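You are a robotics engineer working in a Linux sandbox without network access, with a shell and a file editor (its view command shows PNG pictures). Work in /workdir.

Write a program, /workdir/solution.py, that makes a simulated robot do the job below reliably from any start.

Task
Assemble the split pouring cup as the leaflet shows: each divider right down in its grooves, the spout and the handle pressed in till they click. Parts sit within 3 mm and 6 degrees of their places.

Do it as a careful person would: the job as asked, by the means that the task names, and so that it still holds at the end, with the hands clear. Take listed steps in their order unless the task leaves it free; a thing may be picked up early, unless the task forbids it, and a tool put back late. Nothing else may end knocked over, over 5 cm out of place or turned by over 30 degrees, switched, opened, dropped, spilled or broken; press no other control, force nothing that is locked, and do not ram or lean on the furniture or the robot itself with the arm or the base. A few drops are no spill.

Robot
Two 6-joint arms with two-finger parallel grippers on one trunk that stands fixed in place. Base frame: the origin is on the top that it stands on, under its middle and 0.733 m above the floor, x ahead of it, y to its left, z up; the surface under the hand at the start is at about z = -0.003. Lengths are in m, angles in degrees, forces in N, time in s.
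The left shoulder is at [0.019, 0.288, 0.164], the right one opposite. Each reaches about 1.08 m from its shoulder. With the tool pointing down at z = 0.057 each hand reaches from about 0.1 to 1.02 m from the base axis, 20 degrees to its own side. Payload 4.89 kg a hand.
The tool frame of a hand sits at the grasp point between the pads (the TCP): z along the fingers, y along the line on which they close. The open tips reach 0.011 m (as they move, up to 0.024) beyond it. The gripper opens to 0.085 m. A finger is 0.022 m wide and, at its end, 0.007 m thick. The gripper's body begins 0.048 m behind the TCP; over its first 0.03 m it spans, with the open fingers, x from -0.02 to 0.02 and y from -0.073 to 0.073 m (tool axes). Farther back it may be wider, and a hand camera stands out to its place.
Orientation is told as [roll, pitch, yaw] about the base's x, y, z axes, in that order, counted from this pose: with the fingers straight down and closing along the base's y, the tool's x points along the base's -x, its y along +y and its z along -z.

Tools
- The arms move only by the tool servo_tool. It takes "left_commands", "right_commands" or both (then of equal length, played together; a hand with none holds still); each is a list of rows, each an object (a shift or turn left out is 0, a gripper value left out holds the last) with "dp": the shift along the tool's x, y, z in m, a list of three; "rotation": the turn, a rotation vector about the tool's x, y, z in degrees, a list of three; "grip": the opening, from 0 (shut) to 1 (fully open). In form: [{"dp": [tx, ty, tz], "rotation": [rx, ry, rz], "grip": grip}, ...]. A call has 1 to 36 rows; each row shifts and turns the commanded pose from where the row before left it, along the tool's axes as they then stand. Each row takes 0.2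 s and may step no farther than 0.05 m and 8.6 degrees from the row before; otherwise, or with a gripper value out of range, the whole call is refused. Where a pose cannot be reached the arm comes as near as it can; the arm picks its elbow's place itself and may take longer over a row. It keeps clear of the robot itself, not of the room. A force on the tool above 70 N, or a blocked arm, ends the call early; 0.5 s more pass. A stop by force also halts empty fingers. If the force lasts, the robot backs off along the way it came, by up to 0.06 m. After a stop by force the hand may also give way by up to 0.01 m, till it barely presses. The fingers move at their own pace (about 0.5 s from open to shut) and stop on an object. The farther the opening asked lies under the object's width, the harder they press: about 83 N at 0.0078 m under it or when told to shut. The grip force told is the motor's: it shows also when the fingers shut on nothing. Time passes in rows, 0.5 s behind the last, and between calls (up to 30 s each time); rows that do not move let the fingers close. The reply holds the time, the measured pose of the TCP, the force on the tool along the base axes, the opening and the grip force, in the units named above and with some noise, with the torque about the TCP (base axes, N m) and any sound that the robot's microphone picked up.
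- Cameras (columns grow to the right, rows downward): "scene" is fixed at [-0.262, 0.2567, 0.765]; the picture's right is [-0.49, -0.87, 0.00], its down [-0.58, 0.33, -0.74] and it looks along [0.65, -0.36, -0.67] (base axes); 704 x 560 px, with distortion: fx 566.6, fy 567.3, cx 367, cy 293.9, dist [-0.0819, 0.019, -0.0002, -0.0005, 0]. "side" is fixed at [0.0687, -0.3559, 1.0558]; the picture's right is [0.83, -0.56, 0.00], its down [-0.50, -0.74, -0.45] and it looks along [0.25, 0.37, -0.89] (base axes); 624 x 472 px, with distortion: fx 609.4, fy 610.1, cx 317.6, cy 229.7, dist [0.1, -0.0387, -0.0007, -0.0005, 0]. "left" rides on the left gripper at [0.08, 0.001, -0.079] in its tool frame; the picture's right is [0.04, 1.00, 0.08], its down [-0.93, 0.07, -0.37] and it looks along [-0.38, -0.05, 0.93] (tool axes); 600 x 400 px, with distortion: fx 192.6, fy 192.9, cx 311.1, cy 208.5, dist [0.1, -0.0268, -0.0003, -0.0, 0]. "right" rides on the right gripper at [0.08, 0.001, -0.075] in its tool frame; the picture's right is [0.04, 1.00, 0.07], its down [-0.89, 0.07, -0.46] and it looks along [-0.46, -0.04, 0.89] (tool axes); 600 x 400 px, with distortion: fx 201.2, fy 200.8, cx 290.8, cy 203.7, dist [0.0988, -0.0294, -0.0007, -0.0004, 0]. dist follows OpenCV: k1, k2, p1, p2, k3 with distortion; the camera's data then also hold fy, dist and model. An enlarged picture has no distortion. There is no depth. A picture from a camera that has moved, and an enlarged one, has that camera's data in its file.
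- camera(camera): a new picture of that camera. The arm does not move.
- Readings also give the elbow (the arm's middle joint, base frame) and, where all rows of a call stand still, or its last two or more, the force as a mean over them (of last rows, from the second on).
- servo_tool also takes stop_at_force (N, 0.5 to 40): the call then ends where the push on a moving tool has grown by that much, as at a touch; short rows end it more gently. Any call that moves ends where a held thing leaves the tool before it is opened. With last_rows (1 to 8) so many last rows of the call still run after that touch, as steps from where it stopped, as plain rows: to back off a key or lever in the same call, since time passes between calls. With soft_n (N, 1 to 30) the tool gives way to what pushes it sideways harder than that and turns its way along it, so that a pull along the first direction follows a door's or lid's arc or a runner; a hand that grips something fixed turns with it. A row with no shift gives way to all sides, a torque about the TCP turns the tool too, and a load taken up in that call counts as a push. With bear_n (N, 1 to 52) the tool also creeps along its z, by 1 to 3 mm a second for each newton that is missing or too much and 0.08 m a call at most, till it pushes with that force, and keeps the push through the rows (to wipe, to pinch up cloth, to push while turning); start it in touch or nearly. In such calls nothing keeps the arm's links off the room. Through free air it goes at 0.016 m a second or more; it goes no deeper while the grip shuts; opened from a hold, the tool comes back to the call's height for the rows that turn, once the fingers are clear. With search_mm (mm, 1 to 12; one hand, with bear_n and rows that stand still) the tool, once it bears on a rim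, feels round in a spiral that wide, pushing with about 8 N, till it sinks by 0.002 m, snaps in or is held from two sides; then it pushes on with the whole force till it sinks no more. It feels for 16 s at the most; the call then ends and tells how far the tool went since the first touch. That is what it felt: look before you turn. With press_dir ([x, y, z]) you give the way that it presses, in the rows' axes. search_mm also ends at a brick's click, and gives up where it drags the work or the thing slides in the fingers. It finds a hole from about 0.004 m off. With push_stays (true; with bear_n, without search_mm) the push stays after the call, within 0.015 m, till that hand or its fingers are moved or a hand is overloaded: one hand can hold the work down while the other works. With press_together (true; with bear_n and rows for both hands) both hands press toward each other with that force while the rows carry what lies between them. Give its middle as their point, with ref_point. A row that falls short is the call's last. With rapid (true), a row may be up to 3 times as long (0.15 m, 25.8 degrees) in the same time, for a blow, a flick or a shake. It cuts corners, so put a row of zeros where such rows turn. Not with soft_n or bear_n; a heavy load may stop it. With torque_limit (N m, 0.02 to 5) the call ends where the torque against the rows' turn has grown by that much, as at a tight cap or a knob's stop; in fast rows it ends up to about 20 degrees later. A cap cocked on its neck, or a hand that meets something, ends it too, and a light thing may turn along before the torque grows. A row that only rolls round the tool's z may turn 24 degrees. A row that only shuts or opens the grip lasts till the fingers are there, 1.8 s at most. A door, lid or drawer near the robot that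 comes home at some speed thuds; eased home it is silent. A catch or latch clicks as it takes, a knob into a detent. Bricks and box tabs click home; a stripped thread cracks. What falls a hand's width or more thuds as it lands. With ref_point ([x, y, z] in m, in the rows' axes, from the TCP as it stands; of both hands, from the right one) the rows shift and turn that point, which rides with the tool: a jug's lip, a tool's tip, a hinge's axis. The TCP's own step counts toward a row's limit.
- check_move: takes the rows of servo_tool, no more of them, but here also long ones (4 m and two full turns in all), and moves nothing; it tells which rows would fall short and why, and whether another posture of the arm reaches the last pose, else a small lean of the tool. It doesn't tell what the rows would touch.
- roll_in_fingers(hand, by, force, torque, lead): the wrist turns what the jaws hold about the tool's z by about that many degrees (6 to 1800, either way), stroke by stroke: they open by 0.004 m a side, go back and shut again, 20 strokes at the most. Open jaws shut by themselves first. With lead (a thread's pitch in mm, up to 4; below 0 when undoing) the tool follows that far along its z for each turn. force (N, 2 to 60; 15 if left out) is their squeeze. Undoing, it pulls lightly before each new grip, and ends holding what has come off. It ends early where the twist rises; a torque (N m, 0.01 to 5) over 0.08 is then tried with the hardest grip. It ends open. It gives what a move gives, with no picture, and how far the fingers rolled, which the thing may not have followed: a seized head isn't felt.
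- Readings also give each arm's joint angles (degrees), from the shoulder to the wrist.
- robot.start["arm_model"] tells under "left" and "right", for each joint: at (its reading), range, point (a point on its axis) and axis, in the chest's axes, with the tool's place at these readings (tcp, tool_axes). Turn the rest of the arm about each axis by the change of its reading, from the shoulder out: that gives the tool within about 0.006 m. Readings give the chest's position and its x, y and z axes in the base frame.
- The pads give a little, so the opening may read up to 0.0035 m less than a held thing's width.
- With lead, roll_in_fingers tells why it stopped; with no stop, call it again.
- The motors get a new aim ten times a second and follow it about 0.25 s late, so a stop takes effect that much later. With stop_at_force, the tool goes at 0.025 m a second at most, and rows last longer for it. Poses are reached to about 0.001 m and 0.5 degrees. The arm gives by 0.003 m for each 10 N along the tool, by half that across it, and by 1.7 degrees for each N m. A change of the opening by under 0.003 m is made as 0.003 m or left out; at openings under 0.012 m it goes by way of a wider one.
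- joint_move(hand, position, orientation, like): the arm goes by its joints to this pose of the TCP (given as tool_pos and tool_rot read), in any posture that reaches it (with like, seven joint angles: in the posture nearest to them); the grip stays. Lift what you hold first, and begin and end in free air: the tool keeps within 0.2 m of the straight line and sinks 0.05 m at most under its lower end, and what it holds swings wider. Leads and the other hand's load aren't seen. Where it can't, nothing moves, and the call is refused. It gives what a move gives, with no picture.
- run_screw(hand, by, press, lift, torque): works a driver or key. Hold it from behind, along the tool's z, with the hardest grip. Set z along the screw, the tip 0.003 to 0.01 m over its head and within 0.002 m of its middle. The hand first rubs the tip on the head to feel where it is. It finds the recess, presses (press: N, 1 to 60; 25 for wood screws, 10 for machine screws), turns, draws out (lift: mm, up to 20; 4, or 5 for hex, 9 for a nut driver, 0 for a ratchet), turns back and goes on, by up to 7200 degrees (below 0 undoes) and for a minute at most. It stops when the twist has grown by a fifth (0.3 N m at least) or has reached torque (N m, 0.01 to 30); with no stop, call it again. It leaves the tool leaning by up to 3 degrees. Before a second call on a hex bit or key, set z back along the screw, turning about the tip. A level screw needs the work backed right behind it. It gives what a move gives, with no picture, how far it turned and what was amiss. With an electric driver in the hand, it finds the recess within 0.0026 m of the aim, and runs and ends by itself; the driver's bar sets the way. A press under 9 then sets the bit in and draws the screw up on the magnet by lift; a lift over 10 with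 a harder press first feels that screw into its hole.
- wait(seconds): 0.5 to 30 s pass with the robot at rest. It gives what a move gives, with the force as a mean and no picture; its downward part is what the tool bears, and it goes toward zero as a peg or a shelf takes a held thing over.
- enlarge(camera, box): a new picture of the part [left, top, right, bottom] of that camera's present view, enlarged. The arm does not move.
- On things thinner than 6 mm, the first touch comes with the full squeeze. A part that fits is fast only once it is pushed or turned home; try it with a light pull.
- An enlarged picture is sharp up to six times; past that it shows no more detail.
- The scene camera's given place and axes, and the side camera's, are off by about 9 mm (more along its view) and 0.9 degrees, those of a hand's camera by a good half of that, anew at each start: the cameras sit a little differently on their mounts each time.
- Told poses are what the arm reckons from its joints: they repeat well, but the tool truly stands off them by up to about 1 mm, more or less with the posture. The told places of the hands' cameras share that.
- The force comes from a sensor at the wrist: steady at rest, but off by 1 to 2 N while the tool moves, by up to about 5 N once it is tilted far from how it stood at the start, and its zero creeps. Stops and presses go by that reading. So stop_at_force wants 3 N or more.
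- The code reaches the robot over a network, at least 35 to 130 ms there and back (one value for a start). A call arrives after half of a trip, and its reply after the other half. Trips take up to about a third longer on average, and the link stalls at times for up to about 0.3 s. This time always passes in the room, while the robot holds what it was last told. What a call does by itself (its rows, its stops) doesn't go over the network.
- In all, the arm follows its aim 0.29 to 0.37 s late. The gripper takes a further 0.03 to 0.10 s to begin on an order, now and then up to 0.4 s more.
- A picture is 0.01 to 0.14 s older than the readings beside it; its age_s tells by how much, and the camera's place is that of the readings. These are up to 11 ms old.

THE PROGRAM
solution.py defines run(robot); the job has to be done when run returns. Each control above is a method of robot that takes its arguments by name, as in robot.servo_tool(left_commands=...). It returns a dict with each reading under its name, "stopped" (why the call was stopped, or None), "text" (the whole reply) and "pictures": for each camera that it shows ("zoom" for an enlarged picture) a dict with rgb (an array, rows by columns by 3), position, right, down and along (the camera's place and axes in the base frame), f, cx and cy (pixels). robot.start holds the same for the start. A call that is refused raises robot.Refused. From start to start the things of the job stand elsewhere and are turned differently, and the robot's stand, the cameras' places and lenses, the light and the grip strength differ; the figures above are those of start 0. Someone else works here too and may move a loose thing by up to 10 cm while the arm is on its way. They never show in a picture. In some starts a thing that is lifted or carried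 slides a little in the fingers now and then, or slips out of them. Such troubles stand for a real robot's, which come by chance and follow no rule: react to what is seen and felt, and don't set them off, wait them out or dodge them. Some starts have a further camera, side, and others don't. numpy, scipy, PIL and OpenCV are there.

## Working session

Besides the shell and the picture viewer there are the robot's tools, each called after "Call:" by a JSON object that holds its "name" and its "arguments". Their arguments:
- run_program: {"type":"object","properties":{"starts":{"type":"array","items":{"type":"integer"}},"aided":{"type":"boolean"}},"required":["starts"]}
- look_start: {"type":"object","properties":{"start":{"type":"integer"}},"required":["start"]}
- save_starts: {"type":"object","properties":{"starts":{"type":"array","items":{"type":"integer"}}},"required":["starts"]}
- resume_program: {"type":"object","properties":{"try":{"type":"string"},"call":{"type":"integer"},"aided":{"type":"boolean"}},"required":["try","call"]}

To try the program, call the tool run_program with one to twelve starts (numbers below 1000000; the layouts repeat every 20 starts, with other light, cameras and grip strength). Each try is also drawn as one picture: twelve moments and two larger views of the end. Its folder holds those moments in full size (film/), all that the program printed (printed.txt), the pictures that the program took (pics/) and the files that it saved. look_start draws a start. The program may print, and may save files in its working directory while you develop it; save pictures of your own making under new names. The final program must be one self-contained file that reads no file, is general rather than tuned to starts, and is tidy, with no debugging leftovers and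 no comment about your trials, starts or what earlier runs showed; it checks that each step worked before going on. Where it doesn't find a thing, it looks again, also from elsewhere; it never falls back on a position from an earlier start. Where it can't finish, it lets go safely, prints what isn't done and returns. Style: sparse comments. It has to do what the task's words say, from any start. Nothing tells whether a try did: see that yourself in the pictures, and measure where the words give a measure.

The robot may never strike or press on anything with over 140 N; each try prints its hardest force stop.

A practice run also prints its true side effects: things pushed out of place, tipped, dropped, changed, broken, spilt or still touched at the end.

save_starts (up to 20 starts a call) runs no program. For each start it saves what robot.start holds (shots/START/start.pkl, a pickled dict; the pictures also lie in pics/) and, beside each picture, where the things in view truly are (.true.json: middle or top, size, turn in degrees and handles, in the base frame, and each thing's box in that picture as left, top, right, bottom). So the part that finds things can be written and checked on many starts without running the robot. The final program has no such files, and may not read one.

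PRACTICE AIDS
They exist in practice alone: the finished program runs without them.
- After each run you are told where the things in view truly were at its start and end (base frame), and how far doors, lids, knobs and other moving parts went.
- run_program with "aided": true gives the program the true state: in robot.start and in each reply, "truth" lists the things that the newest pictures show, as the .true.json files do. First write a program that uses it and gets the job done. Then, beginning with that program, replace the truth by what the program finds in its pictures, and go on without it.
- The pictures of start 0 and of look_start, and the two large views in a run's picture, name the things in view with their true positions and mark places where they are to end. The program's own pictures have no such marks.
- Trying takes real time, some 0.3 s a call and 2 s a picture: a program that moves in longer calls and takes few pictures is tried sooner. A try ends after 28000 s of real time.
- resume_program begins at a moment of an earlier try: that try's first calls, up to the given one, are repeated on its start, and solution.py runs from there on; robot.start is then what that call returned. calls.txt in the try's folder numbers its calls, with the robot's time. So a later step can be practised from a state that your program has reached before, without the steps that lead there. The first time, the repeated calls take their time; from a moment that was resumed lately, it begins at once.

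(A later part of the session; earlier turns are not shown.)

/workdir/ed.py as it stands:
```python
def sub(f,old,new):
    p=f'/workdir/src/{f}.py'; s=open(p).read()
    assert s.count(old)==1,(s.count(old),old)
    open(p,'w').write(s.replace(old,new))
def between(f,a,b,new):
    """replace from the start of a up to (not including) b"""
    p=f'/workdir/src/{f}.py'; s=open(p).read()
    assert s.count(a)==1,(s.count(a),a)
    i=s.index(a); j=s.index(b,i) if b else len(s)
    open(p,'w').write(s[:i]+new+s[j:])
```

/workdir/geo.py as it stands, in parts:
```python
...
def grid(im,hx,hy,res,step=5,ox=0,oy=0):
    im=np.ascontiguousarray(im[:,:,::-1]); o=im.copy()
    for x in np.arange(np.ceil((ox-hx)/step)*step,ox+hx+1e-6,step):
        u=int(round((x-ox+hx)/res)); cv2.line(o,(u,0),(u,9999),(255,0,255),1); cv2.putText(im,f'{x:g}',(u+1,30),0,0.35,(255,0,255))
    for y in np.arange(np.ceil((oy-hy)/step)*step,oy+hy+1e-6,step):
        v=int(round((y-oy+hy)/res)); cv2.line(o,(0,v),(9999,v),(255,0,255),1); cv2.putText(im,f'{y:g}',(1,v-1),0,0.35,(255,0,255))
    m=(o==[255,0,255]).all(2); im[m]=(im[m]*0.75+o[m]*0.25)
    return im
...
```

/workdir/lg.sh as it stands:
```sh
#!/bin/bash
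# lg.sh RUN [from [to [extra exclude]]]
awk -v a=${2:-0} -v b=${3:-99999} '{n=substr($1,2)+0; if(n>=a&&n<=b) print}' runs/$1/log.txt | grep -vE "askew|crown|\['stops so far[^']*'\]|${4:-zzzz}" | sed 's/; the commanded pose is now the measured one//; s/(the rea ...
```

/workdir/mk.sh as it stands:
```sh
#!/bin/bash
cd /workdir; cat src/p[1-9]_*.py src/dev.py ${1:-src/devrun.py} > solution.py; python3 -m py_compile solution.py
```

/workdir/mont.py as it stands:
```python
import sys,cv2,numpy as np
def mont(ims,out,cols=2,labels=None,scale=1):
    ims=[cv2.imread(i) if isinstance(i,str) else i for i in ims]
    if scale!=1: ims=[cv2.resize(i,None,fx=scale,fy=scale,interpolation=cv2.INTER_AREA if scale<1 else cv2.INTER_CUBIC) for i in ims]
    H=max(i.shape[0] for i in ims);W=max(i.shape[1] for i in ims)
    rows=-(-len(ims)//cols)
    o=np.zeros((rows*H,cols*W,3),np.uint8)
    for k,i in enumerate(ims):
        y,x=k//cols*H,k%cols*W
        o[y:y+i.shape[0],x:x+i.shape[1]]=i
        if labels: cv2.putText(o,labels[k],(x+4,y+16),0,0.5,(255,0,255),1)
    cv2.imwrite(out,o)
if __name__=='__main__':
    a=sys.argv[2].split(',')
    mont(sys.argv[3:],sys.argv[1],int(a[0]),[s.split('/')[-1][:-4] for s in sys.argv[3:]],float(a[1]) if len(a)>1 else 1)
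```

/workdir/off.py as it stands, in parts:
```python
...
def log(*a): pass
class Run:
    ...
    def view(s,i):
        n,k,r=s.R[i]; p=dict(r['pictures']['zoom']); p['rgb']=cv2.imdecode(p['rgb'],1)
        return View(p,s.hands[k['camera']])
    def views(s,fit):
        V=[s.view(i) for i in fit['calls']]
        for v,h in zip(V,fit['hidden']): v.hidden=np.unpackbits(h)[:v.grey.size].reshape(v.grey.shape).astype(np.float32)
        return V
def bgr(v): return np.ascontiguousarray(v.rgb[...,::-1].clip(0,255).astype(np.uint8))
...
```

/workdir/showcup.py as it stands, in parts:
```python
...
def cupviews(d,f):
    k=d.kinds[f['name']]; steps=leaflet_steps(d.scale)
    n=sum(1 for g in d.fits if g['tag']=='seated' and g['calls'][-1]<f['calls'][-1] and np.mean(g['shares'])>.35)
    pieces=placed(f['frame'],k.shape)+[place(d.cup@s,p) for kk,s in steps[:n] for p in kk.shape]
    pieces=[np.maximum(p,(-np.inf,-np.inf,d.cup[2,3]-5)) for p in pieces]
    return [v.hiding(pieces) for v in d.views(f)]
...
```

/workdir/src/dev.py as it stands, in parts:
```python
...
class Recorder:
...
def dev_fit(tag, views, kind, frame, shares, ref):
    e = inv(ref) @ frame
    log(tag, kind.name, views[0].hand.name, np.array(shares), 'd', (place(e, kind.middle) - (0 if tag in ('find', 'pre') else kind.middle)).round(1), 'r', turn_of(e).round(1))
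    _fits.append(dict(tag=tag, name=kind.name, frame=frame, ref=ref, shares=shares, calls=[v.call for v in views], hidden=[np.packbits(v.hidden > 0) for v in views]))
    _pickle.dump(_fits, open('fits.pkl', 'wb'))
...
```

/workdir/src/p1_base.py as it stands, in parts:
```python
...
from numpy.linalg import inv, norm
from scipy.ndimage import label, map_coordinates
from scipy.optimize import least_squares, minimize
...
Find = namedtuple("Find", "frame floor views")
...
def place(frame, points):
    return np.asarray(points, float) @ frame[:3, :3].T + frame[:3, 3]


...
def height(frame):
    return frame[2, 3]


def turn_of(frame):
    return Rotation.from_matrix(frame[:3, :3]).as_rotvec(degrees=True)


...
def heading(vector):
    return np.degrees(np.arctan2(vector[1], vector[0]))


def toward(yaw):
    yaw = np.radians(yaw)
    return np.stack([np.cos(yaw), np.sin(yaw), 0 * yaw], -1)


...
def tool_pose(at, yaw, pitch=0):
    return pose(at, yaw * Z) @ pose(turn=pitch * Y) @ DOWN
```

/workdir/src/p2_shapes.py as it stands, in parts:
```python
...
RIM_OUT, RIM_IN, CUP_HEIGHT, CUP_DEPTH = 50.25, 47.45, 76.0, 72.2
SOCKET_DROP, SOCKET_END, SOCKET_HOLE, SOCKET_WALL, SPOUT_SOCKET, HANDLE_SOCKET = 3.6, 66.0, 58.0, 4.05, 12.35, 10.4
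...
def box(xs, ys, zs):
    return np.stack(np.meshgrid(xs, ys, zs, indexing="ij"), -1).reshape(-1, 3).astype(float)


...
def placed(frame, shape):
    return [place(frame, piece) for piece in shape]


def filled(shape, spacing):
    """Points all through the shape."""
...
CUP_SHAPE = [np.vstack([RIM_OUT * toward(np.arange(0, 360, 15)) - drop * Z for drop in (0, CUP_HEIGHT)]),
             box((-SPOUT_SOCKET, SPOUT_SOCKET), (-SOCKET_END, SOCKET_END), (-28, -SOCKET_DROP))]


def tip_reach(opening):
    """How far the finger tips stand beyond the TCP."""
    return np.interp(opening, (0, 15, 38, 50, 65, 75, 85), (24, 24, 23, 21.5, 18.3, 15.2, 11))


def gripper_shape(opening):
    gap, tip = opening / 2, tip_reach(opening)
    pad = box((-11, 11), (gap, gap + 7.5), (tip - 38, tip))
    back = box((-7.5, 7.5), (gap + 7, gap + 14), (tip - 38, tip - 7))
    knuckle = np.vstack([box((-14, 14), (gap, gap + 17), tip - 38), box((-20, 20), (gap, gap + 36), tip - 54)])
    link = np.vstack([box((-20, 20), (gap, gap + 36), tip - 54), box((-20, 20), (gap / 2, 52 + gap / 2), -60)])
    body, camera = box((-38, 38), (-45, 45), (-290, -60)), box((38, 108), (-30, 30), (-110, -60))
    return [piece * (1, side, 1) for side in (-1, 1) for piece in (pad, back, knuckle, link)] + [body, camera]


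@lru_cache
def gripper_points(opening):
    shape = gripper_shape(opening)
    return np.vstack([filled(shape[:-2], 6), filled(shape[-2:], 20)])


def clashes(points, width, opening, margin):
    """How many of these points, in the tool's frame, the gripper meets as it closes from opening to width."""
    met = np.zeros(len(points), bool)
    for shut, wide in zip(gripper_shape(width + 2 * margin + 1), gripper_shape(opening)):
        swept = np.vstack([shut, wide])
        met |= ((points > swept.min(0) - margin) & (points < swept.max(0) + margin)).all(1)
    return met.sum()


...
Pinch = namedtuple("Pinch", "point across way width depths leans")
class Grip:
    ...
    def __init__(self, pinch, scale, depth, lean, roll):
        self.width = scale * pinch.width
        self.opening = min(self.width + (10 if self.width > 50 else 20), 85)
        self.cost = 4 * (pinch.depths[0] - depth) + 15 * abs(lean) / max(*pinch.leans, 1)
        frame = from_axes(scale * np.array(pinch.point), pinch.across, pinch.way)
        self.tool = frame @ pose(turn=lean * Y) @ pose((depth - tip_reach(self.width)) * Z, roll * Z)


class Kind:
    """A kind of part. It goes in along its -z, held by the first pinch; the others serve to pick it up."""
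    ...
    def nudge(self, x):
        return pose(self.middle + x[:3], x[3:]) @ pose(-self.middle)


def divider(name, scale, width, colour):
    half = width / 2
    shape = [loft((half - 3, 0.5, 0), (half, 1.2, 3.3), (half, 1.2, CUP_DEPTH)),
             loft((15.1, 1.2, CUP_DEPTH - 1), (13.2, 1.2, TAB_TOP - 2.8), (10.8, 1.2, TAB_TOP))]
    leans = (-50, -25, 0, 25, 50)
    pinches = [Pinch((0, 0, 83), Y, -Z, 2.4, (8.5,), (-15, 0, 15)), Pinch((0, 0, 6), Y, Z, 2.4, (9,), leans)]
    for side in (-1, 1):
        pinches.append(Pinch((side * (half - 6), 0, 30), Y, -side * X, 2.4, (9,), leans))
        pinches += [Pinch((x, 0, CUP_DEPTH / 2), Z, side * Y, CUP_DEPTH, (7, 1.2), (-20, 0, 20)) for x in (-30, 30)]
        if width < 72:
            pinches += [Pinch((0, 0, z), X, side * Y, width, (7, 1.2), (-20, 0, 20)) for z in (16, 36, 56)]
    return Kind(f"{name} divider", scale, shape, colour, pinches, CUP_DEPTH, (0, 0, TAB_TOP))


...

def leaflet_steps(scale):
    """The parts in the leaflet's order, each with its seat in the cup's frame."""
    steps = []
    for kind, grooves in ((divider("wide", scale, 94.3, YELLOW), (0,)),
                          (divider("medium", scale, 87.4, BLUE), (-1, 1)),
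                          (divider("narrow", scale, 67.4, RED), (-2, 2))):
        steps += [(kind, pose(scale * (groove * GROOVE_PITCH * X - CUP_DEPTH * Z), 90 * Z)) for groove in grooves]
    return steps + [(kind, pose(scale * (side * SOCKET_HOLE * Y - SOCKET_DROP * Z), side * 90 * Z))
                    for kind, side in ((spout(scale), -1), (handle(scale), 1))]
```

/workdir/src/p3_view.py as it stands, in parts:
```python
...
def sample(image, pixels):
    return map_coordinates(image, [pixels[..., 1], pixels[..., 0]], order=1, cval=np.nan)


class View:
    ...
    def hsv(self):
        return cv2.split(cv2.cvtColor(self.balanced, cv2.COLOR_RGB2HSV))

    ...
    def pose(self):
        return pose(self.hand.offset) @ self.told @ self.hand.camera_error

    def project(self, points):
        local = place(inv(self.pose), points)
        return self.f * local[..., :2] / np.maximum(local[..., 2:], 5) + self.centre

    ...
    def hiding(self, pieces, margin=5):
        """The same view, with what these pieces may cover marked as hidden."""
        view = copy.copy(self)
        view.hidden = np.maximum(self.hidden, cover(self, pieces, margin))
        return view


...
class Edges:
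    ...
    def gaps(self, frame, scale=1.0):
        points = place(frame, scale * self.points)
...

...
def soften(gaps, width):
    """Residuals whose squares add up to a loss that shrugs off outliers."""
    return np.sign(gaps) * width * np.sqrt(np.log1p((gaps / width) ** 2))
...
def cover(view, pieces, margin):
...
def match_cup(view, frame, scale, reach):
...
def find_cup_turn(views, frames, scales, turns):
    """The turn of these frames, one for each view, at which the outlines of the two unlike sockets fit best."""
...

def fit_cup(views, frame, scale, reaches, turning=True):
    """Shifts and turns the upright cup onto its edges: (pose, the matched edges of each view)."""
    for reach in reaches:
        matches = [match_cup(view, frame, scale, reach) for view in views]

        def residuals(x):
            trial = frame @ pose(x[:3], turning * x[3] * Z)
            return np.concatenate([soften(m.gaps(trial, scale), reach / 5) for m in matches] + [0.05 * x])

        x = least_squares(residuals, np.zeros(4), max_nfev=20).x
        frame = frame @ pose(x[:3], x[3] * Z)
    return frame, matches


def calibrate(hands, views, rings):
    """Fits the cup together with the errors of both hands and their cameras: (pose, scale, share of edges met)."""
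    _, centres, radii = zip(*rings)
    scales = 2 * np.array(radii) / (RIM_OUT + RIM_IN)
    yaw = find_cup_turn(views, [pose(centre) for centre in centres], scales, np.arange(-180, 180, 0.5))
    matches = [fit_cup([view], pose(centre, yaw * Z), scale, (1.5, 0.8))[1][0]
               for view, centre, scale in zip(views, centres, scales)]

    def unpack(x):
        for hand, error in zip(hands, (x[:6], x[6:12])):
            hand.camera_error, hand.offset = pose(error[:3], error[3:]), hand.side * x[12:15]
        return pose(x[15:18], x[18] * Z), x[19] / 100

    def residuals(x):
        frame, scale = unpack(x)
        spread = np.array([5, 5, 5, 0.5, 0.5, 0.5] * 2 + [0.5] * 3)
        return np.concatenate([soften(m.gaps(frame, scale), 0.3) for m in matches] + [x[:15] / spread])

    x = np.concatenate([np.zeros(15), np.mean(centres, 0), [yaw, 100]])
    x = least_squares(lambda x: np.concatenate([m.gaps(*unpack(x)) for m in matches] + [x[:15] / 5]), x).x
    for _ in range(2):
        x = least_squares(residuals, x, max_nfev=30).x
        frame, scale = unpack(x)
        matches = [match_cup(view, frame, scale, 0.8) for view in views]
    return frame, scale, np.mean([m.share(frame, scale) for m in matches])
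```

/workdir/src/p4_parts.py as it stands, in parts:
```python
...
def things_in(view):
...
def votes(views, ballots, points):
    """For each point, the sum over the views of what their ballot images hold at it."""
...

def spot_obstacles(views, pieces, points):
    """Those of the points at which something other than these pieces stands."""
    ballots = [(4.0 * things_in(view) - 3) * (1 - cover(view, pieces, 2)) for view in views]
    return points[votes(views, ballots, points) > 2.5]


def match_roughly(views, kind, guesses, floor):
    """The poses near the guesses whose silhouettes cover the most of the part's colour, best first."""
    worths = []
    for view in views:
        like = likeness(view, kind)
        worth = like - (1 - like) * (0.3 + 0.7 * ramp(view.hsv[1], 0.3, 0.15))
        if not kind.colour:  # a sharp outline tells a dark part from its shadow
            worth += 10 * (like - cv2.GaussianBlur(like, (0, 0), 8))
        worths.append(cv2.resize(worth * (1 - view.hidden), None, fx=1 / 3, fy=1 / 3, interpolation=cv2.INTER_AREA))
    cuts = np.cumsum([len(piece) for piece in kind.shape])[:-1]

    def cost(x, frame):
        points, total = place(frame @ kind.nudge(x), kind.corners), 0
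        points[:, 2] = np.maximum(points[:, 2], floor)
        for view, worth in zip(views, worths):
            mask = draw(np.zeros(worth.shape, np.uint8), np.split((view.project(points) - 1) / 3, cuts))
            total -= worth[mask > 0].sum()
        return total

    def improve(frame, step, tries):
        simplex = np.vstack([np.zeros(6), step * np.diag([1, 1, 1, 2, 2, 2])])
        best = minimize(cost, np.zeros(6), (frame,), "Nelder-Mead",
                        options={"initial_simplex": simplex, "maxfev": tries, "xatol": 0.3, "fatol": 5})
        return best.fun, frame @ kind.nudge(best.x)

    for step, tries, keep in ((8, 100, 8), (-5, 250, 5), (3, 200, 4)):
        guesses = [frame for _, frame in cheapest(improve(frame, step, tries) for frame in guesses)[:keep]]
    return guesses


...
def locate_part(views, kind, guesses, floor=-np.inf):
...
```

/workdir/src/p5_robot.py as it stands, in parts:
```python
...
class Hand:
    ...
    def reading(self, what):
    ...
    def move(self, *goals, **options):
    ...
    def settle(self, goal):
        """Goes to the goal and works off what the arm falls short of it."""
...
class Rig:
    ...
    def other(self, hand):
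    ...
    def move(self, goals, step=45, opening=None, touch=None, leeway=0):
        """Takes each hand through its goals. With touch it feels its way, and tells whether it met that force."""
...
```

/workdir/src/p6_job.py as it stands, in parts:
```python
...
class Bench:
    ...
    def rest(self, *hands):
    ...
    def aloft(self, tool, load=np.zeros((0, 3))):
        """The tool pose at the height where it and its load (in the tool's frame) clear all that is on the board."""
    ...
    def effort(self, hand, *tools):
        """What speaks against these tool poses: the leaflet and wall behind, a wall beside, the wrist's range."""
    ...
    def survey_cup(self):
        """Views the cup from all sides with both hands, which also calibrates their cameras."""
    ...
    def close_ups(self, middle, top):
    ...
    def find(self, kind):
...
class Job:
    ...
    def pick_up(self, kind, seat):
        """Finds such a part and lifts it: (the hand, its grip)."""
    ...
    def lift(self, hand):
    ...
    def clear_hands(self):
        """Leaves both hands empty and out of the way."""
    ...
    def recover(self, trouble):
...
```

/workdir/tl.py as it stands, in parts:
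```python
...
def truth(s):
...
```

View /workdir/v/a.png

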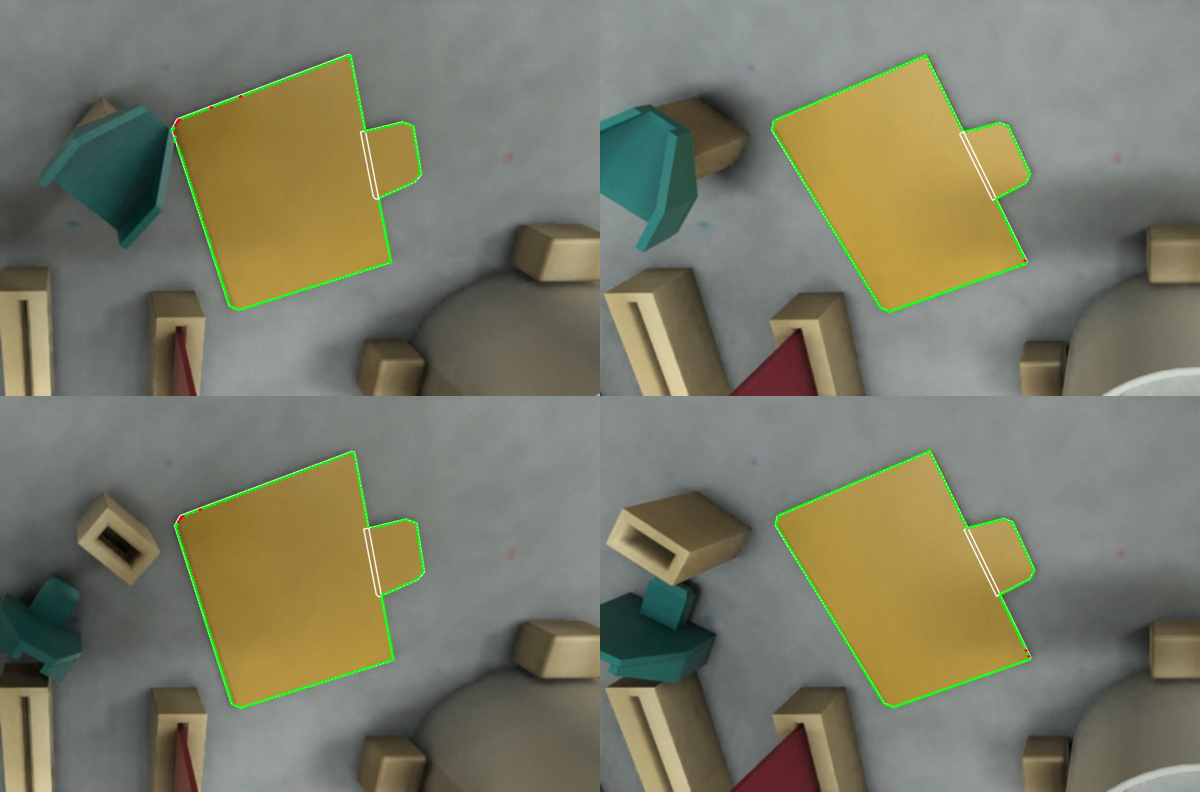

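```bash
cd /workdir && cat > src/devexp.py <<'EOF'
dev_robot = Recorder
def dev_steps(steps): return steps
def dev_drop(job, hand, seat): pass
def run(robot):
    job = Job(Recorder(robot)); b = job.bench; b.survey_cup()
    kind, seat = leaflet_steps(b.scale)[0]
    for _ in range(4):
        try:
            hand, grip = job.pick_up(kind, seat)
            load = place(hand.holding.held, kind.corners)
            t = b.aloft(tool_pose(place(b.board, (-125, -30, 0)), b.yaw), load); hand.move(t, step=25)
            drop = place(t, load)[:, 2].min() - b.board[2, 3]
            hand.move(pose(-(drop - 3) * Z) @ t @ pose(turn=10 * X), step=20); hand.holding = None; hand.grip(40); job.lift(hand)
            break
        except Trouble as e:
            log('TROUBLE', e); job.recover(e)
    job.clear_hands(); b.overview = []
    found = b.find(kind)
    def again(found):
        m = place(found.frame, kind.middle); views = b.close_ups(m, m[2])
        fr, sh = locate_part(views, kind, [found.frame] + [found.frame @ kind.nudge(np.array([0, 0, 0, 0, a, 0])) for a in (-30, 30)])
        dev_fit('again', views, kind, fr, sh, found.frame)
        return Find(fr, -np.inf, views)
    hand = found.views[0].hand
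    def flat_tool(found, x, z=36):
        fr = found.frame; p = place(fr, b.scale * np.array([x, 0, z])); p[2] = b.board[2, 3]
        return min((tool_pose(p, heading(fr[:3, 2]) + a) for a in (90, -90)), key=lambda t: b.effort(hand, t))
    t = tool_pose(place(b.board, (-125, 110, 0)), b.yaw)
    hand.move(pose(130 * Z) @ t)
    for o in (85, 80, 76, 72, 66, 40, 0):
        hand.move(pose((tip_reach(o) + 7) * Z) @ t, step=20); hand.grip(o)
        hand.move(pose((tip_reach(o) - 5) * Z) @ t, step=1.2, touch=4)
        log('touch', o, hand.opening, height(hand.pose) - height(t), tip_reach(hand.opening), hand.force)
    hand.move(pose(130 * Z) @ t)
    w = b.scale * CUP_DEPTH
    for pre, sq in ((0.5, 2.5), (2, 2.5), (4, 2.5), (2, 6), (4, 6)):
        try:
            t = min((flat_tool(found, x) for x in (-28, 28)), key=lambda t: place(inv(b.board), t[:3, 3])[0])
            b.rest(job.rig.other(hand))
            hand.move(pose(130 * Z) @ t, pose(40 * Z) @ t, opening=85); hand.settle(pose(18 * Z) @ t)
            hand.move(pose(5 * Z) @ t, step=1.2, touch=4); g = height(hand.pose) - tip_reach(hand.opening) - height(t)
            hand.move(pose((g + tip_reach(w) - pre) * Z) @ t)
            hand.grip(w + 2); log('near', hand.opening, hand.reading('grasp_force'), hand.force)
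            hand.grip(w - sq); log('PINCH', pre, sq, w, hand.opening, hand.reading('grasp_force'), hand.force)
            hand.move(pose((g + tip_reach(w) + 6) * Z) @ t, step=3); log('  up', hand.opening, hand.reading('grasp_force'), hand.force)
            hand.move(pose((g + tip_reach(w) + 1) * Z) @ t, step=3)
        except Trouble as e: log('TROUBLE', e)
        hand.grip(85); hand.move(pose(130 * Z) @ t); found = again(found)
    for o, pre, dy, turn in ((40, 2, 30, 30), (0, 2, -30, -30), (40, 5, 30, 30)):
        t = flat_tool(found, 0); b.rest(job.rig.other(hand))
        hand.move(pose(130 * Z) @ t, pose(36 * Z) @ t, opening=o, step=25); hand.move(pose(15 * Z) @ t, step=1.2, touch=4)
        s = pose(-pre * Z) @ hand.pose; hand.move(s); f0 = hand.force
        e = pose(dy * b.board[:3, 1]) @ s @ pose(turn=turn * Z); hand.move(e, step=3); log('DRAG', o, pre, f0, hand.force)
        hand.move(pose(130 * Z) @ e); found = again(Find(e @ inv(s) @ found.frame, 0, 0))
EOF
./mk.sh src/devexp.py; cat > hm.py <<'EOF'
from off import *
d=Run('013_start18'); f=[f for f in d.fits if f['calls'][-1]==111][-1]; k=d.kinds[f['name']]
ov=[i for i in range(90,106) if d.R[i][0]=='enlarge'][-6:]; print(ov)
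V=[d.view(i) for i in ov]+d.views(f)
x,y,_=place(inv(d.board)@f['frame'],k.middle)
P=place(d.board,box(np.arange(-200,150,4),np.arange(-350,100,4),np.arange(8,100,4)))
known=[place(d.cup,d.scale*p) for p in CUP_SHAPE]
O=place(inv(d.board),spot_obstacles([v.hiding(known) for v in V],placed(f['frame'],k.shape),P))
H=np.zeros((88,113)); np.maximum.at(H,(((O[:,0]+201)/4).astype(int),((O[:,1]+351)/4).astype(int)),O[:,2])
im=cv2.resize(cv2.applyColorMap((H*2.5).astype(np.uint8),cv2.COLORMAP_TURBO),None,fx=5,fy=5,interpolation=cv2.INTER_NEAREST)
mont([im]+[bgr(v) for v in V[1:6:2]],'v/a.png',2)
EOF
python3 hm.py
```

```text
[98, 99, 101, 102, 104, 105]
```

Call:
{"name": "run_program", "arguments": {"starts": [9,2]}}

```text
start 9: the program crashed; ended at 107 s after 79 calls; force stops 1, the hardest at 89 N; side effects: the hand isn't clear of split handle; picture: runs/014_start9/film.png
truly, at the start (base frame, m): wide divider middle [0.436, -0.218, 0.058], turned -79.0 degrees; medium divider middle [0.365, 0.164, 0.058], turned -79.0 degrees; medium divider middle [0.449, -0.284, 0.058], turned -79.0 degrees; narrow divider middle [0.424, -0.153, 0.058], turned -79.0 degrees; narrow divider middle [0.352, 0.229, 0.058], turned -79.0 degrees; cup spout middle [0.328, -0.207, 0.046], turned -119.0 degrees; cup handle middle [0.24, 0.187, 0.05], turned -154.0 degrees; split cup leaflet middle [0.629, 0.028, 0.127], turned -80.0 degrees; split pouring cup middle [0.394, 0.007, 0.047], turned -169.0 degrees; split cup work board middle [0.366, 0.001, 0.033], turned -79.0 degrees
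truly, at the end (base frame, m): wide divider middle [0.276, -0.036, 0.011], turned -54.0 degrees; medium divider middle [0.365, 0.171, 0.058], turned -80.0 degrees; medium divider middle [0.448, -0.277, 0.058], turned -80.0 degrees; narrow divider middle [0.423, -0.147, 0.058], turned -80.0 degrees; narrow divider middle [0.352, 0.236, 0.058], turned -80.0 degrees; cup spout middle [0.328, -0.203, 0.046], turned -120.0 degrees; cup handle middle [0.241, 0.192, 0.05], turned -155.0 degrees; split cup work board middle [0.366, 0.006, 0.033], turned -80.0 degrees; split pouring cup middle [0.394, 0.011, 0.047], turned -169.0 degrees; split cup leaflet middle [0.629, 0.028, 0.127], turned -80.0 degrees
Traceback (most recent call last):
  File "solution.py", line 1350, in run
    hand.move(pose((tip_reach(o) + 7) * Z) @ t, step=20); hand.grip(o)
    ~~~~~~~~~^^^^^^^^^^^^^^^^^^^^^^^^^^^^^^^^^^^^^^^^^^^
  File "solution.py", line 697, in move
    return self.rig.move({self: goals}, **options)
           ~~~~~~~~~~~~~^^^^^^^^^^^^^^^^^^^^^^^^^^
  File "solution.py", line 795, in move
    raise Trouble(stopped or "an arm fell short of its aim")
<run_path>.Trouble: stopped in row 7 (right hand): the force on the tool passed its limit at 89 N (the readings are from after the stop); the commanded pose is now the measured one

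start 2: the program ran to its end; ended at 330 s after 244 calls; force stops 1, the hardest at 70 N; side effects: none; picture: runs/014_start2/film.png
truly, at the start (base frame, m): wide divider middle [0.333, -0.195, 0.059], turned -94.0 degrees; medium divider middle [0.361, 0.211, 0.059], turned -94.0 degrees; medium divider middle [0.328, -0.264, 0.059], turned -94.0 degrees; narrow divider middle [0.338, -0.126, 0.059], turned -94.0 degrees; narrow divider middle [0.366, 0.281, 0.059], turned -94.0 degrees; cup spout middle [0.226, -0.155, 0.047], turned -134.0 degrees; cup handle middle [0.241, 0.267, 0.051], turned -169.0 degrees; split cup leaflet middle [0.592, 0.013, 0.125], turned -94.0 degrees; split pouring cup middle [0.35, 0.044, 0.048], turned 176.0 degrees; split cup work board middle [0.32, 0.046, 0.033], turned -94.0 degrees
truly, at the end (base frame, m): wide divider middle [0.212, 0.06, 0.009], turned -117.0 degrees; medium divider middle [0.361, 0.211, 0.059], turned -94.0 degrees; medium divider middle [0.328, -0.264, 0.059], turned -94.0 degrees; narrow divider middle [0.338, -0.126, 0.059], turned -94.0 degrees; narrow divider middle [0.366, 0.281, 0.059], turned -94.0 degrees; cup spout middle [0.226, -0.155, 0.047], turned -134.0 degrees; cup handle middle [0.241, 0.267, 0.051], turned -169.0 degrees; split pouring cup middle [0.35, 0.044, 0.048], turned 176.0 degrees; split cup work board middle [0.32, 0.046, 0.033], turned -94.0 degrees; split cup leaflet middle [0.592, 0.013, 0.125], turned -94.0 degrees
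```

View /workdir/v/a.png

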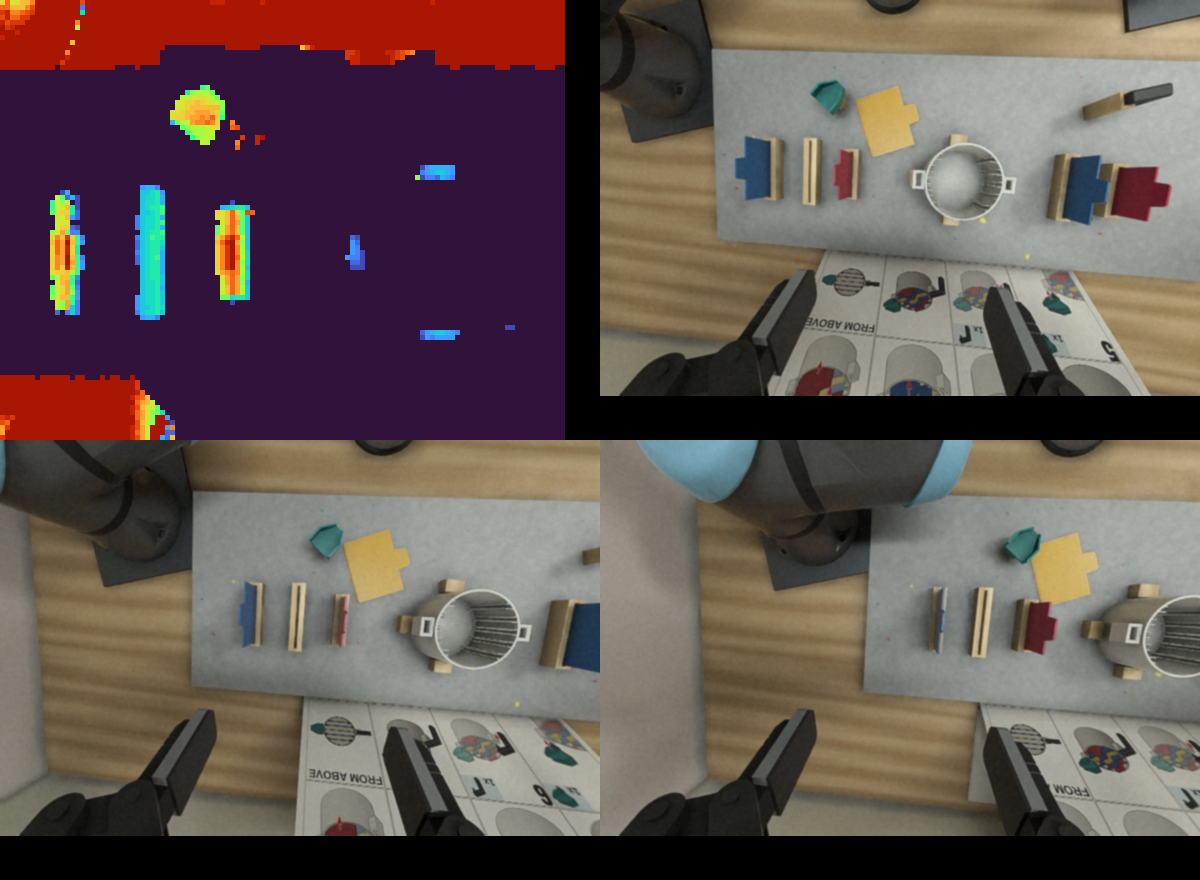

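```bash
cd /workdir && ./lg.sh 014_start2 60 500 "lumps"
```

```text
[73] find wide right [0.98 0.99] d [ -1. -239.8 51.3] r [ -0.1 3.1 -179.9]
[73] plan 119.973 right True 2.507 15.0 [-2.2 0. 78.5] [-0.26 0. -0.97] (-4.129012300703238, ([ 1.98, -14.95, -0. ]))
[76] pre wide right 1.0 d [ -1. -239.8 51.3] r [ -0.1 3.1 -179.9]
[81] gripped right 2.2 2.507 [0.9 1.9 1.4] 80.7
[108] find wide left [0.15 0. ] d [-142.8 4.8 15.2] r [11.8 2.7 -3.4]
[108] find wide left [1. 0.96] d [-145.2 0.9 1.7] r [ 5.1 125.4 125.1]
[112] touch 85 85.1 11.677 11.0 [0.2 0. 0.8]
[115] touch 80 80.3 13.477 12.974 [-0.1 0. 0.5]
[118] touch 76 76.2 15.077 14.696 [-0.2 0.4 0.5]
[121] touch 72 72.5 16.177 15.975 [ 0. -0.1 0. ]
[124] touch 66 66.2 18.077 17.928 [-0.2 0.4 0.6]
[127] touch 40 40.3 23.577 22.712 [-0.2 0.3 0.8]
[130] touch 0 0.0 24.777 24.0 [ 0.3 -0.4 0.1]
[136] near 77.3 0.3 [ 0.2 -0.1 0.6]
[137] PINCH 0.5 2.5 75.427 73.6 2.4 [-0.2 1.4 5.4]
[138] up 73.3 0.0 [-0.3 0.3 -0.8]
[146] again wide left [1. 0.94] d [-0.3 -0.1 -0.2] r [-0. -0. 0.]
[151] near 77.7 1.0 [-1.3 1.1 4. ]
[152] >> 207.7 ['stopped in row 3 (left hand): the held thing left the tool']
[152] PINCH 2 2.5 75.427 73.6 0.1 [-0.7 1.7 2.4]
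[153] up 73.3 0.0 [ 0.1 0. -0.4]
[161] again wide left [1. 0.72] d [-0.6 -0. -7.2] r [-0.1 -0.1 -0.1]
[169] near 77.7 2.8 [-0.9 0.5 8.7]
[170] PINCH 4 2.5 75.427 74.0 21.1 [-2.1 1.1 13.3]
[171] >> 232.3 ['stopped in row 5 (left hand): the held thing left the tool']
[178] again wide left [1. 0.84] d [-0. 0.3 -6.8] r [0.1 0.2 0.2]
[186] near 77.7 1.0 [-0.6 -0.3 2.9]
[187] >> 251.9 ['stopped in row 1 (left hand): the force on the tool passed its limit at 70 N ']
[187] PINCH 2 6 75.427 67.7 3.2 [-0.5 2.6 5.8]
[188] SHORT 5.606
[189] up 70.3 0.1 [-0.3 0.1 0.4]
[197] again wide left [1. 0.88] d [-0.5 -0.2 -4.6] r [-0. 1. 0.1]
[205] near 77.7 3.5 [-1.5 0.1 9. ]
[206] PINCH 4 6 75.427 72.9 43.4 [-2. 5. 14.9]
[207] >> 278.3 ['stopped in row 5 (left hand): the held thing left the tool']
[214] again wide left [1. 0.99] d [-0.3 -0.3 3.5] r [-0.1 1.3 -0.1]
[218] DRAG 40 2 [-1.8 0.9 6.3] [-1. 0.4 5.4]
[224] again wide left [1. 0.97] d [-2.4 0.3 -6.7] r [ 0.4 11.2 -0.1]
[228] DRAG 0 2 [-1. 1.3 5.8] [0.4 2.1 4.9]
[234] again wide left [1. 0.91] d [-3.2 0.1 1.9] r [ -0.2 -14.2 0. ]
[238] DRAG 40 5 [-2.9 2.7 13.6] [-1.4 -4. 13. ]
[244] again wide left [1. 0.77] d [-1.1 -0.2 -1.8] r [ 0.3 0.4 -0.2]
```

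```bash
cd /workdir && ./lg.sh 013_start35 200 330 "lumps|meeting|>>|pre" | head -24; echo; ./lg.sh 013_start5 115 175 "lumps"; grep -h SHORT runs/013*/log.txt | awk '{printf "%s ", $3}'
```

```text
[201] find wide left [0.95 0.76] d [13.4 -4.2 78.7] r [ 38.2 104.2 103.9]
[201] find wide left [0.95 0.76] d [13.4 -4.2 78.7] r [ 38.2 104.3 103.9]
[202] plan 206.005 right False 73.489 23.2 [30.54 -1.2 36.74] [ 0. -1. 0.] (-53.5764135614136, ([ 0., 0., -0.]))
[208] ground True -1.193 4.584
[210] gripped right 70.3 73.489 [0.4 0.4 4.9] 1.4
[219] meet wide left [0. 0.19 0.02] d [ 6.5 4. -14.7] r [-3.3 10.5 -0.4]
[219] TROUBLE the wide isn't seen in the hand
[230] cup moved [-0.59 0.08 -0.35] 0.033 [0.59 0.55]
[230] seated wide left [0.08 0.11] d [ -0.9 -12. 15. ] r [-39.1 30.5 40. ]
[245] find wide left [0.95 0.76] d [13.3 -3.8 78.7] r [ 38. 104.2 103.9]
[245] find wide left [0.95 0.76] d [13.3 -3.8 78.7] r [ 38. 104.2 103.9]
[246] plan 205.166 right False 73.489 23.2 [-30.54 -1.2 36.74] [ 0. -1. 0.] (-53.5663876135891, ([0., 0., 0.]))
[254] ground True 3.035 4.668
[256] gripped right 73.9 73.489 [ 8.1 -3.6 4.8] 21.4
[265] meet wide left [0.74 0.8 0.96] d [3. 2.8 0.6] r [-2.1 1.2 -0.5]
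[270] gripped left 2.5 2.443 [-0.2 -0.1 1.5] 59.4
[280] held wide right [0.98 0.84] d [ 0.5 0.1 -0.5] r [-0.1 -0.2 0.1]
[280] cup moved [-2.67 -0.35 4.5 ] -1.344 [0.36 0.35]
[280] TROUBLE the cup isn't where it was
[314] cup [300.15 77.59 86.32] -12.856 1.015 0.618 8 [ 0.1 0.13 -0. ]
[319] cup moved [-0.88 -1.03 -2.13] 0.16 [0.33 0.36]
[319] TROUBLE the cup isn't where it was

[120] held medium right [0.95 0.92] d [ 0.5 -0.2 0.3] r [-0.5 -0. -0.1]
[120] cup moved [ 0.44 -0.09 0.54] 0.0 [0.95 0.95]
[124] down 0.78 [0.2 0.6 0.1]
[125] push 2.5 0.2 [-0.6 0.7 4.8]
[126] push 5.0 0.2 [-2.7 2.4 12.7]
[128] released 5.7 [ 0.5 0.5 -0.2]
[136] cup moved [-0.67 -0.15 0.16] 0.062 [0.94 0.97]
[136] seated medium right [0.9 0.78] d [-0.6 -0.1 0.5] r [ 0.3 -0. -0.1]
[142] find medium left [0.96 0.85] d [ -0.5 -297.7 50.4] r [ 1.5 -0.3 -0.1]
[143] plan 110.865 right True 2.425 15.0 [-2.2 0. 75.66] [-0.26 0. -0.97] (-13.683047744875012, ([ 1.51, 14.68, -0. ]))
[146] pre medium right 0.8712121212121212 d [ -0.5 -297.7 50.4] r [ 1.5 -0.3 -0.1]
[150] gripped right 2.3 2.425 [-0.4 -2.1 1.2] 24.1
[154] >> 217.1 ['left hand out of reach, approached as far as the arm can: row 5 (row 5: the arm would meet the other arm; short by 0.02 m and 4.0 deg
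[154] TROUBLE an arm fell short of its aim
[158] >> 224.7 ['stopped in row 11 (right hand): the held thing left the tool']
[169] cup moved [ 0.41 -0.05 0.18] -0.126 [0.9 0.98]
[169] seated medium left [0.04 0.07] d [-5. -3. -2.3] r [-3.2 3.5 0.4]
4.647 17.419 10.131 6.012 18.104 4.013 4.041 4.222 4.677 4.02 4.487 5.675 4.36 
```

```bash
cd /workdir && cat > edge.py <<'EOF'
from off import *
for run in ['012_start0','012_start3','012_start35','012_start57','013_start2','013_start5','013_start18','014_start9']:
    d=Run(run); V=[d.view(i) for i in range(30,39) if d.R[i][0]=='enlarge']
    xs,ys=np.arange(-240,200,1.),np.arange(-460,460,1.)
    P=place(d.board,np.stack(np.meshgrid(xs,ys,[0],indexing='ij'),-1)[:,:,0])
    S=np.nanmedian([sample(v.hsv[1],v.project(P)) for v in V],0)>0.2
    def fx(y,back=False):
        p=S[:,(np.abs(ys-y)<15)].mean(1)<.5
        return xs[p].max() if back else xs[p].min()
    py=S[(xs>70)&(xs<110)].mean(0)<.5
    print(run,round(d.scale,3),'front',np.array([fx(y) for y in(-250,-100,100,300)])/d.scale,'back',np.array([fx(y,1) for y in(-330,330)])/d.scale,'sides',np.array([ys[py].min(),ys[py].max()])/d.scale)
EOF
python3 edge.py 2>&1 | grep -v -i warn; python3 - <<'EOF'
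from tl import truth
import numpy as np
for s in range(0,20,2):
    T=truth(s); c=[t for t in T if 'pouring' in t['name']][0]; a=np.radians(c['yaw']+180); R=np.array([[np.cos(a),np.sin(a)],[-np.sin(a),np.cos(a)]])
    print(s,[(t['name'][-7:],(R@(np.array(t['centre'])-c['centre'])[:2]*1000).round().tolist(),t.get('size')) for t in T if 'leaflet' in t['name'] or 'board' in t['name']])
EOF
```

```text
012_start0 0.987 front [-243.05 -190.39 -191.4  -190.39] back [131.65 132.66] sides [-406.09  409.13]
012_start3 0.974 front [-188.82 -189.85 -189.85 -189.85] back [132.38 132.38] sides [-406.37  408.42]
012_start35 1.022 front [-188.84 -188.84 -188.84 -234.82] back [132.09 131.11] sides [-408.    406.05]
012_start57 1.042 front [-188.17 -188.17 -188.17 -188.17] back [131.53 131.53] sides [-407.06  407.06]
013_start2 1.044 front [-190.53 -191.48 -191.48 -229.78] back [133.08 132.12] sides [-409.77  406.9 ]
013_start5 1.011 front [-189.01 -189.01 -189.01 -189.01] back [132.6 132.6] sides [-408.7   405.73]
013_start18 1.008 front [-189.54 -191.52 -190.53 -190.53] back [132.97 132.97] sides [-408.84  406.86]
014_start9 1.0 front [-187.98 -188.98 -188.98 -188.98] back [132.99 132.99] sides [-407.96  407.96]
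0 [('leaflet', [231.0, -2.0], [0.42, 0.193, 0.265])]
2 [('leaflet', [244.0, -14.0], [0.42, 0.193, 0.265]), ('k board', [-30.0, -0.0], [0.854, 0.338, 0.081])]
4 [('leaflet', [234.0, 10.0], [0.42, 0.193, 0.265]), ('k board', [-28.0, 0.0], [0.8, 0.316, 0.076])]
6 [('leaflet', [245.0, -13.0], [0.42, 0.193, 0.265])]
8 [('leaflet', [231.0, 0.0], [0.42, 0.193, 0.265]), ('k board', [-28.0, 0.0], [0.813, 0.322, 0.078])]
10 [('leaflet', [233.0, 2.0], [0.42, 0.193, 0.265]), ('k board', [-29.0, 0.0], [0.831, 0.329, 0.079])]
12 [('leaflet', [245.0, -15.0], [0.42, 0.193, 0.265]), ('k board', [-29.0, 1.0], [0.851, 0.336, 0.081])]
14 [('leaflet', [232.0, 2.0], [0.42, 0.193, 0.265]), ('k board', [-28.0, -1.0], [0.8, 0.316, 0.076])]
16 [('leaflet', [235.0, -13.0], [0.42, 0.193, 0.265]), ('k board', [-28.0, 1.0], [0.797, 0.315, 0.076])]
18 [('leaflet', [231.0, -0.0], [0.42, 0.193, 0.265]), ('k board', [-29.0, 0.0], [0.823, 0.326, 0.079])]
```

```bash
cd /workdir && cp src/p6_job.py old_p6b.py && python3 - <<'EOF'
from ed import *
# ---- base
sub('p1_base',"from scipy.ndimage import label, map_coordinates","from scipy.ndimage import label, map_coordinates, minimum_filter")
# ---- shapes
sub('p2_shapes','''(-28, -SOCKET_DROP))]
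''','''(-28, -SOCKET_DROP))]


def cup_top():
    points = box(np.arange(-52, 52, 1.5), np.arange(-SOCKET_END, SOCKET_END, 1.5), 0)
    radius = norm(points, axis=1)
    points[:, 2] -= SOCKET_DROP * (radius > RIM_OUT)
    return points[(radius > RIM_IN - 3) & ((radius < RIM_OUT) | (np.abs(points[:, 0]) < SPOUT_SOCKET))]
''')
sub('p2_shapes',"box((38, 108), (-30, 30), (-110, -60))","box((38, 108), (-30, 30), (-110, -70))")
between('p2_shapes',"@lru_cache","def clashes(",'''@lru_cache
def gripper_points(*openings):
    shapes = [gripper_shape(opening) for opening in openings]
    return np.vstack([filled(shape[:-2], 7) for shape in shapes] + [filled(shapes[0][-2:], 18)])


''')
sub('p2_shapes',"        self.opening = min(self.width + (10 if self.width > 50 else 20), 85)\n","        self.opening = min(self.width + 12, 85)\n")
between('p2_shapes',"    leans = (-50, -25, 0, 25, 50)\n","    return Kind(f\"{name} divider\"",'''    leans = (-50, -25, 0, 25, 50)
    pinches = [Pinch((0, 0, 83), Y, -Z, 2.4, (8.5, 0), (-15, 0, 15)), Pinch((0, 0, 6), Y, Z, 2.4, (12,), leans)]
    for side in (-1, 1):
        pinches += [Pinch((side * (half - 6), 0, z), Y, -side * X, 2.4, (12,), leans) for z in (10, 30, 50)]
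        pinches += [Pinch((x * end, 0, CUP_DEPTH / 2), Z, side * Y, CUP_DEPTH, (16, 11, 6), (-20, 0, 20))
                    for x in (29, 38) for end in (-1, 1) if x < half]
        if width < 72:
            pinches += [Pinch((0, 0, z), X, side * Y, width, (16, 11, 6), (-20, 0, 20)) for z in (14, 36, 58)]
''')
sub('p2_shapes','''def leaflet_steps(''','''SOCKET_PINCH = Pinch((0, SOCKET_END - 3, -10), X, -Z, 2 * HANDLE_SOCKET, (6,), (0,))


def leaflet_steps(''')
# ---- cup fit
between('p3_view',"def fit_cup(","def calibrate(",'''def fit_cup(views, frame, scale, reaches, axes):
    """Shifts the cup onto its edges and turns it about these axes: (pose, the least share of edges met in a view)."""
    for reach in reaches:
        matches = [match_cup(view, frame, scale, reach) for view in views]

        def residuals(x):
            trial = frame @ pose(x[:3], x[3:] * axes)
            return np.concatenate([soften(m.gaps(trial, scale), reach / 5) for m in matches] + [0.05 * x])

        x = least_squares(residuals, np.zeros(6), max_nfev=20).x
        frame = frame @ pose(x[:3], x[3:] * axes)
    return frame, min(m.share(frame, scale) for m in matches)


def track_cup(views, upright, scale, turning):
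    """Finds the cup near this pose, standing or tipped on its foot's edge: (pose, share of edges met)."""
    cup, share = fit_cup(views, upright, scale, (3, 1.5, 0.8), 0)
    if share < 0.75:
        feet = [upright @ pose(scale * (RIM_OUT * toward(yaw) - CUP_HEIGHT * Z), yaw * Z) for yaw in range(0, 360, 45)]
        guesses = [foot @ pose((-lean / 2, 0, 0), lean * Y) @ inv(foot) @ upright for foot in feet for lean in (4, 9)]
        tipped = max((fit_cup(views, guess, scale, (4, 2.5, 1.5, 0.8), X + Y) for guess in guesses), key=lambda fit: fit[1])
        if tipped[1] > share + 0.15:
            cup, share = tipped
    if turning:
        turn = find_cup_turn(views, [cup] * len(views), [scale] * len(views), np.arange(-25, 25, 0.5))
        return fit_cup(views, cup @ pose(turn=turn * Z), scale, (1.5, 0.8), Z)
    return cup, share


''')
sub('p3_view','''    matches = [fit_cup([view], pose(centre, yaw * Z), scale, (1.5, 0.8))[1][0]
''','''    matches = [match_cup(view, fit_cup([view], pose(centre, yaw * Z), scale, (1.5, 0.8), Z)[0], scale, 0.8)
''')
between('p4_parts',"def spot_obstacles(","def match_roughly(",'''def spot_obstacles(views, board, part, grid):
    """The grid points at which something other than the part stands out against the board."""
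    ballots = [(4.0 * things_in(view) - 3) * cover(view, [board], 0) * (1 - cover(view, part, 2)) for view in views]
    labels = label(votes(views, ballots, grid) > 2.5)[0]
    return grid[(labels > 0) & (np.bincount(labels.ravel()) > 40)[labels]]


''')
EOF
cat > t6.py <<'EOF'
from off import *
from showcup import cupviews
import time
for run,call in [('013_start3',246),('013_start3',292),('013_start3',431),('013_start35',280),('013_start35',64),('013_start35',158),('012_start35',341),('012_start35',352),('012_start35',361)]:
    d=Run(run); f=[f for f in d.fits if f['calls'][-1]<=int(call)][-1]
    if run=='013_start35': d.cup=pose((305.05,76.23,82.88),-13.44*Z)
    V=cupviews(d,f); t=time.time()
    cup,sh=track_cup(V,d.cup,d.scale,run[2]=='3'); e=inv(d.cup)@cup; print(run,call,e[:3,3],turn_of(e),round(sh,2),round(time.time()-t,1))
EOF
python3 t6.py
```

```text
013_start3 246 [ 0.81 -0.57 -0.04] [0.   0.   0.31] 0.95 0.1
013_start3 292 [-1.28  9.7   7.31] [-8.31 -1.28  0.29] 0.92 1.3
013_start3 431 [-1.28  9.7   7.31] [-8.31 -1.28  0.29] 0.92 1.3
013_start35 280 [-5.6  -0.59  0.5 ] [ 0.9  -4.61  0.15] 0.81 1.4
013_start35 64 [-0.81 -0.7  -2.83] [0.   0.   0.07] 0.61 1.4
013_start35 158 [ 0.49 -0.1  -0.84] [0.   0.   0.13] 0.68 1.3
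012_start35 341 [ 0.14 -0.83  0.25] [ 0.  0. -0.] 0.71 1.1
012_start35 352 [ 0.69 -0.37  0.31] [ 0.  0. -0.] 0.7 1.1
012_start35 361 [ 0.64 -0.54  0.21] [ 0.  0. -0.] 0.69 1.1
```

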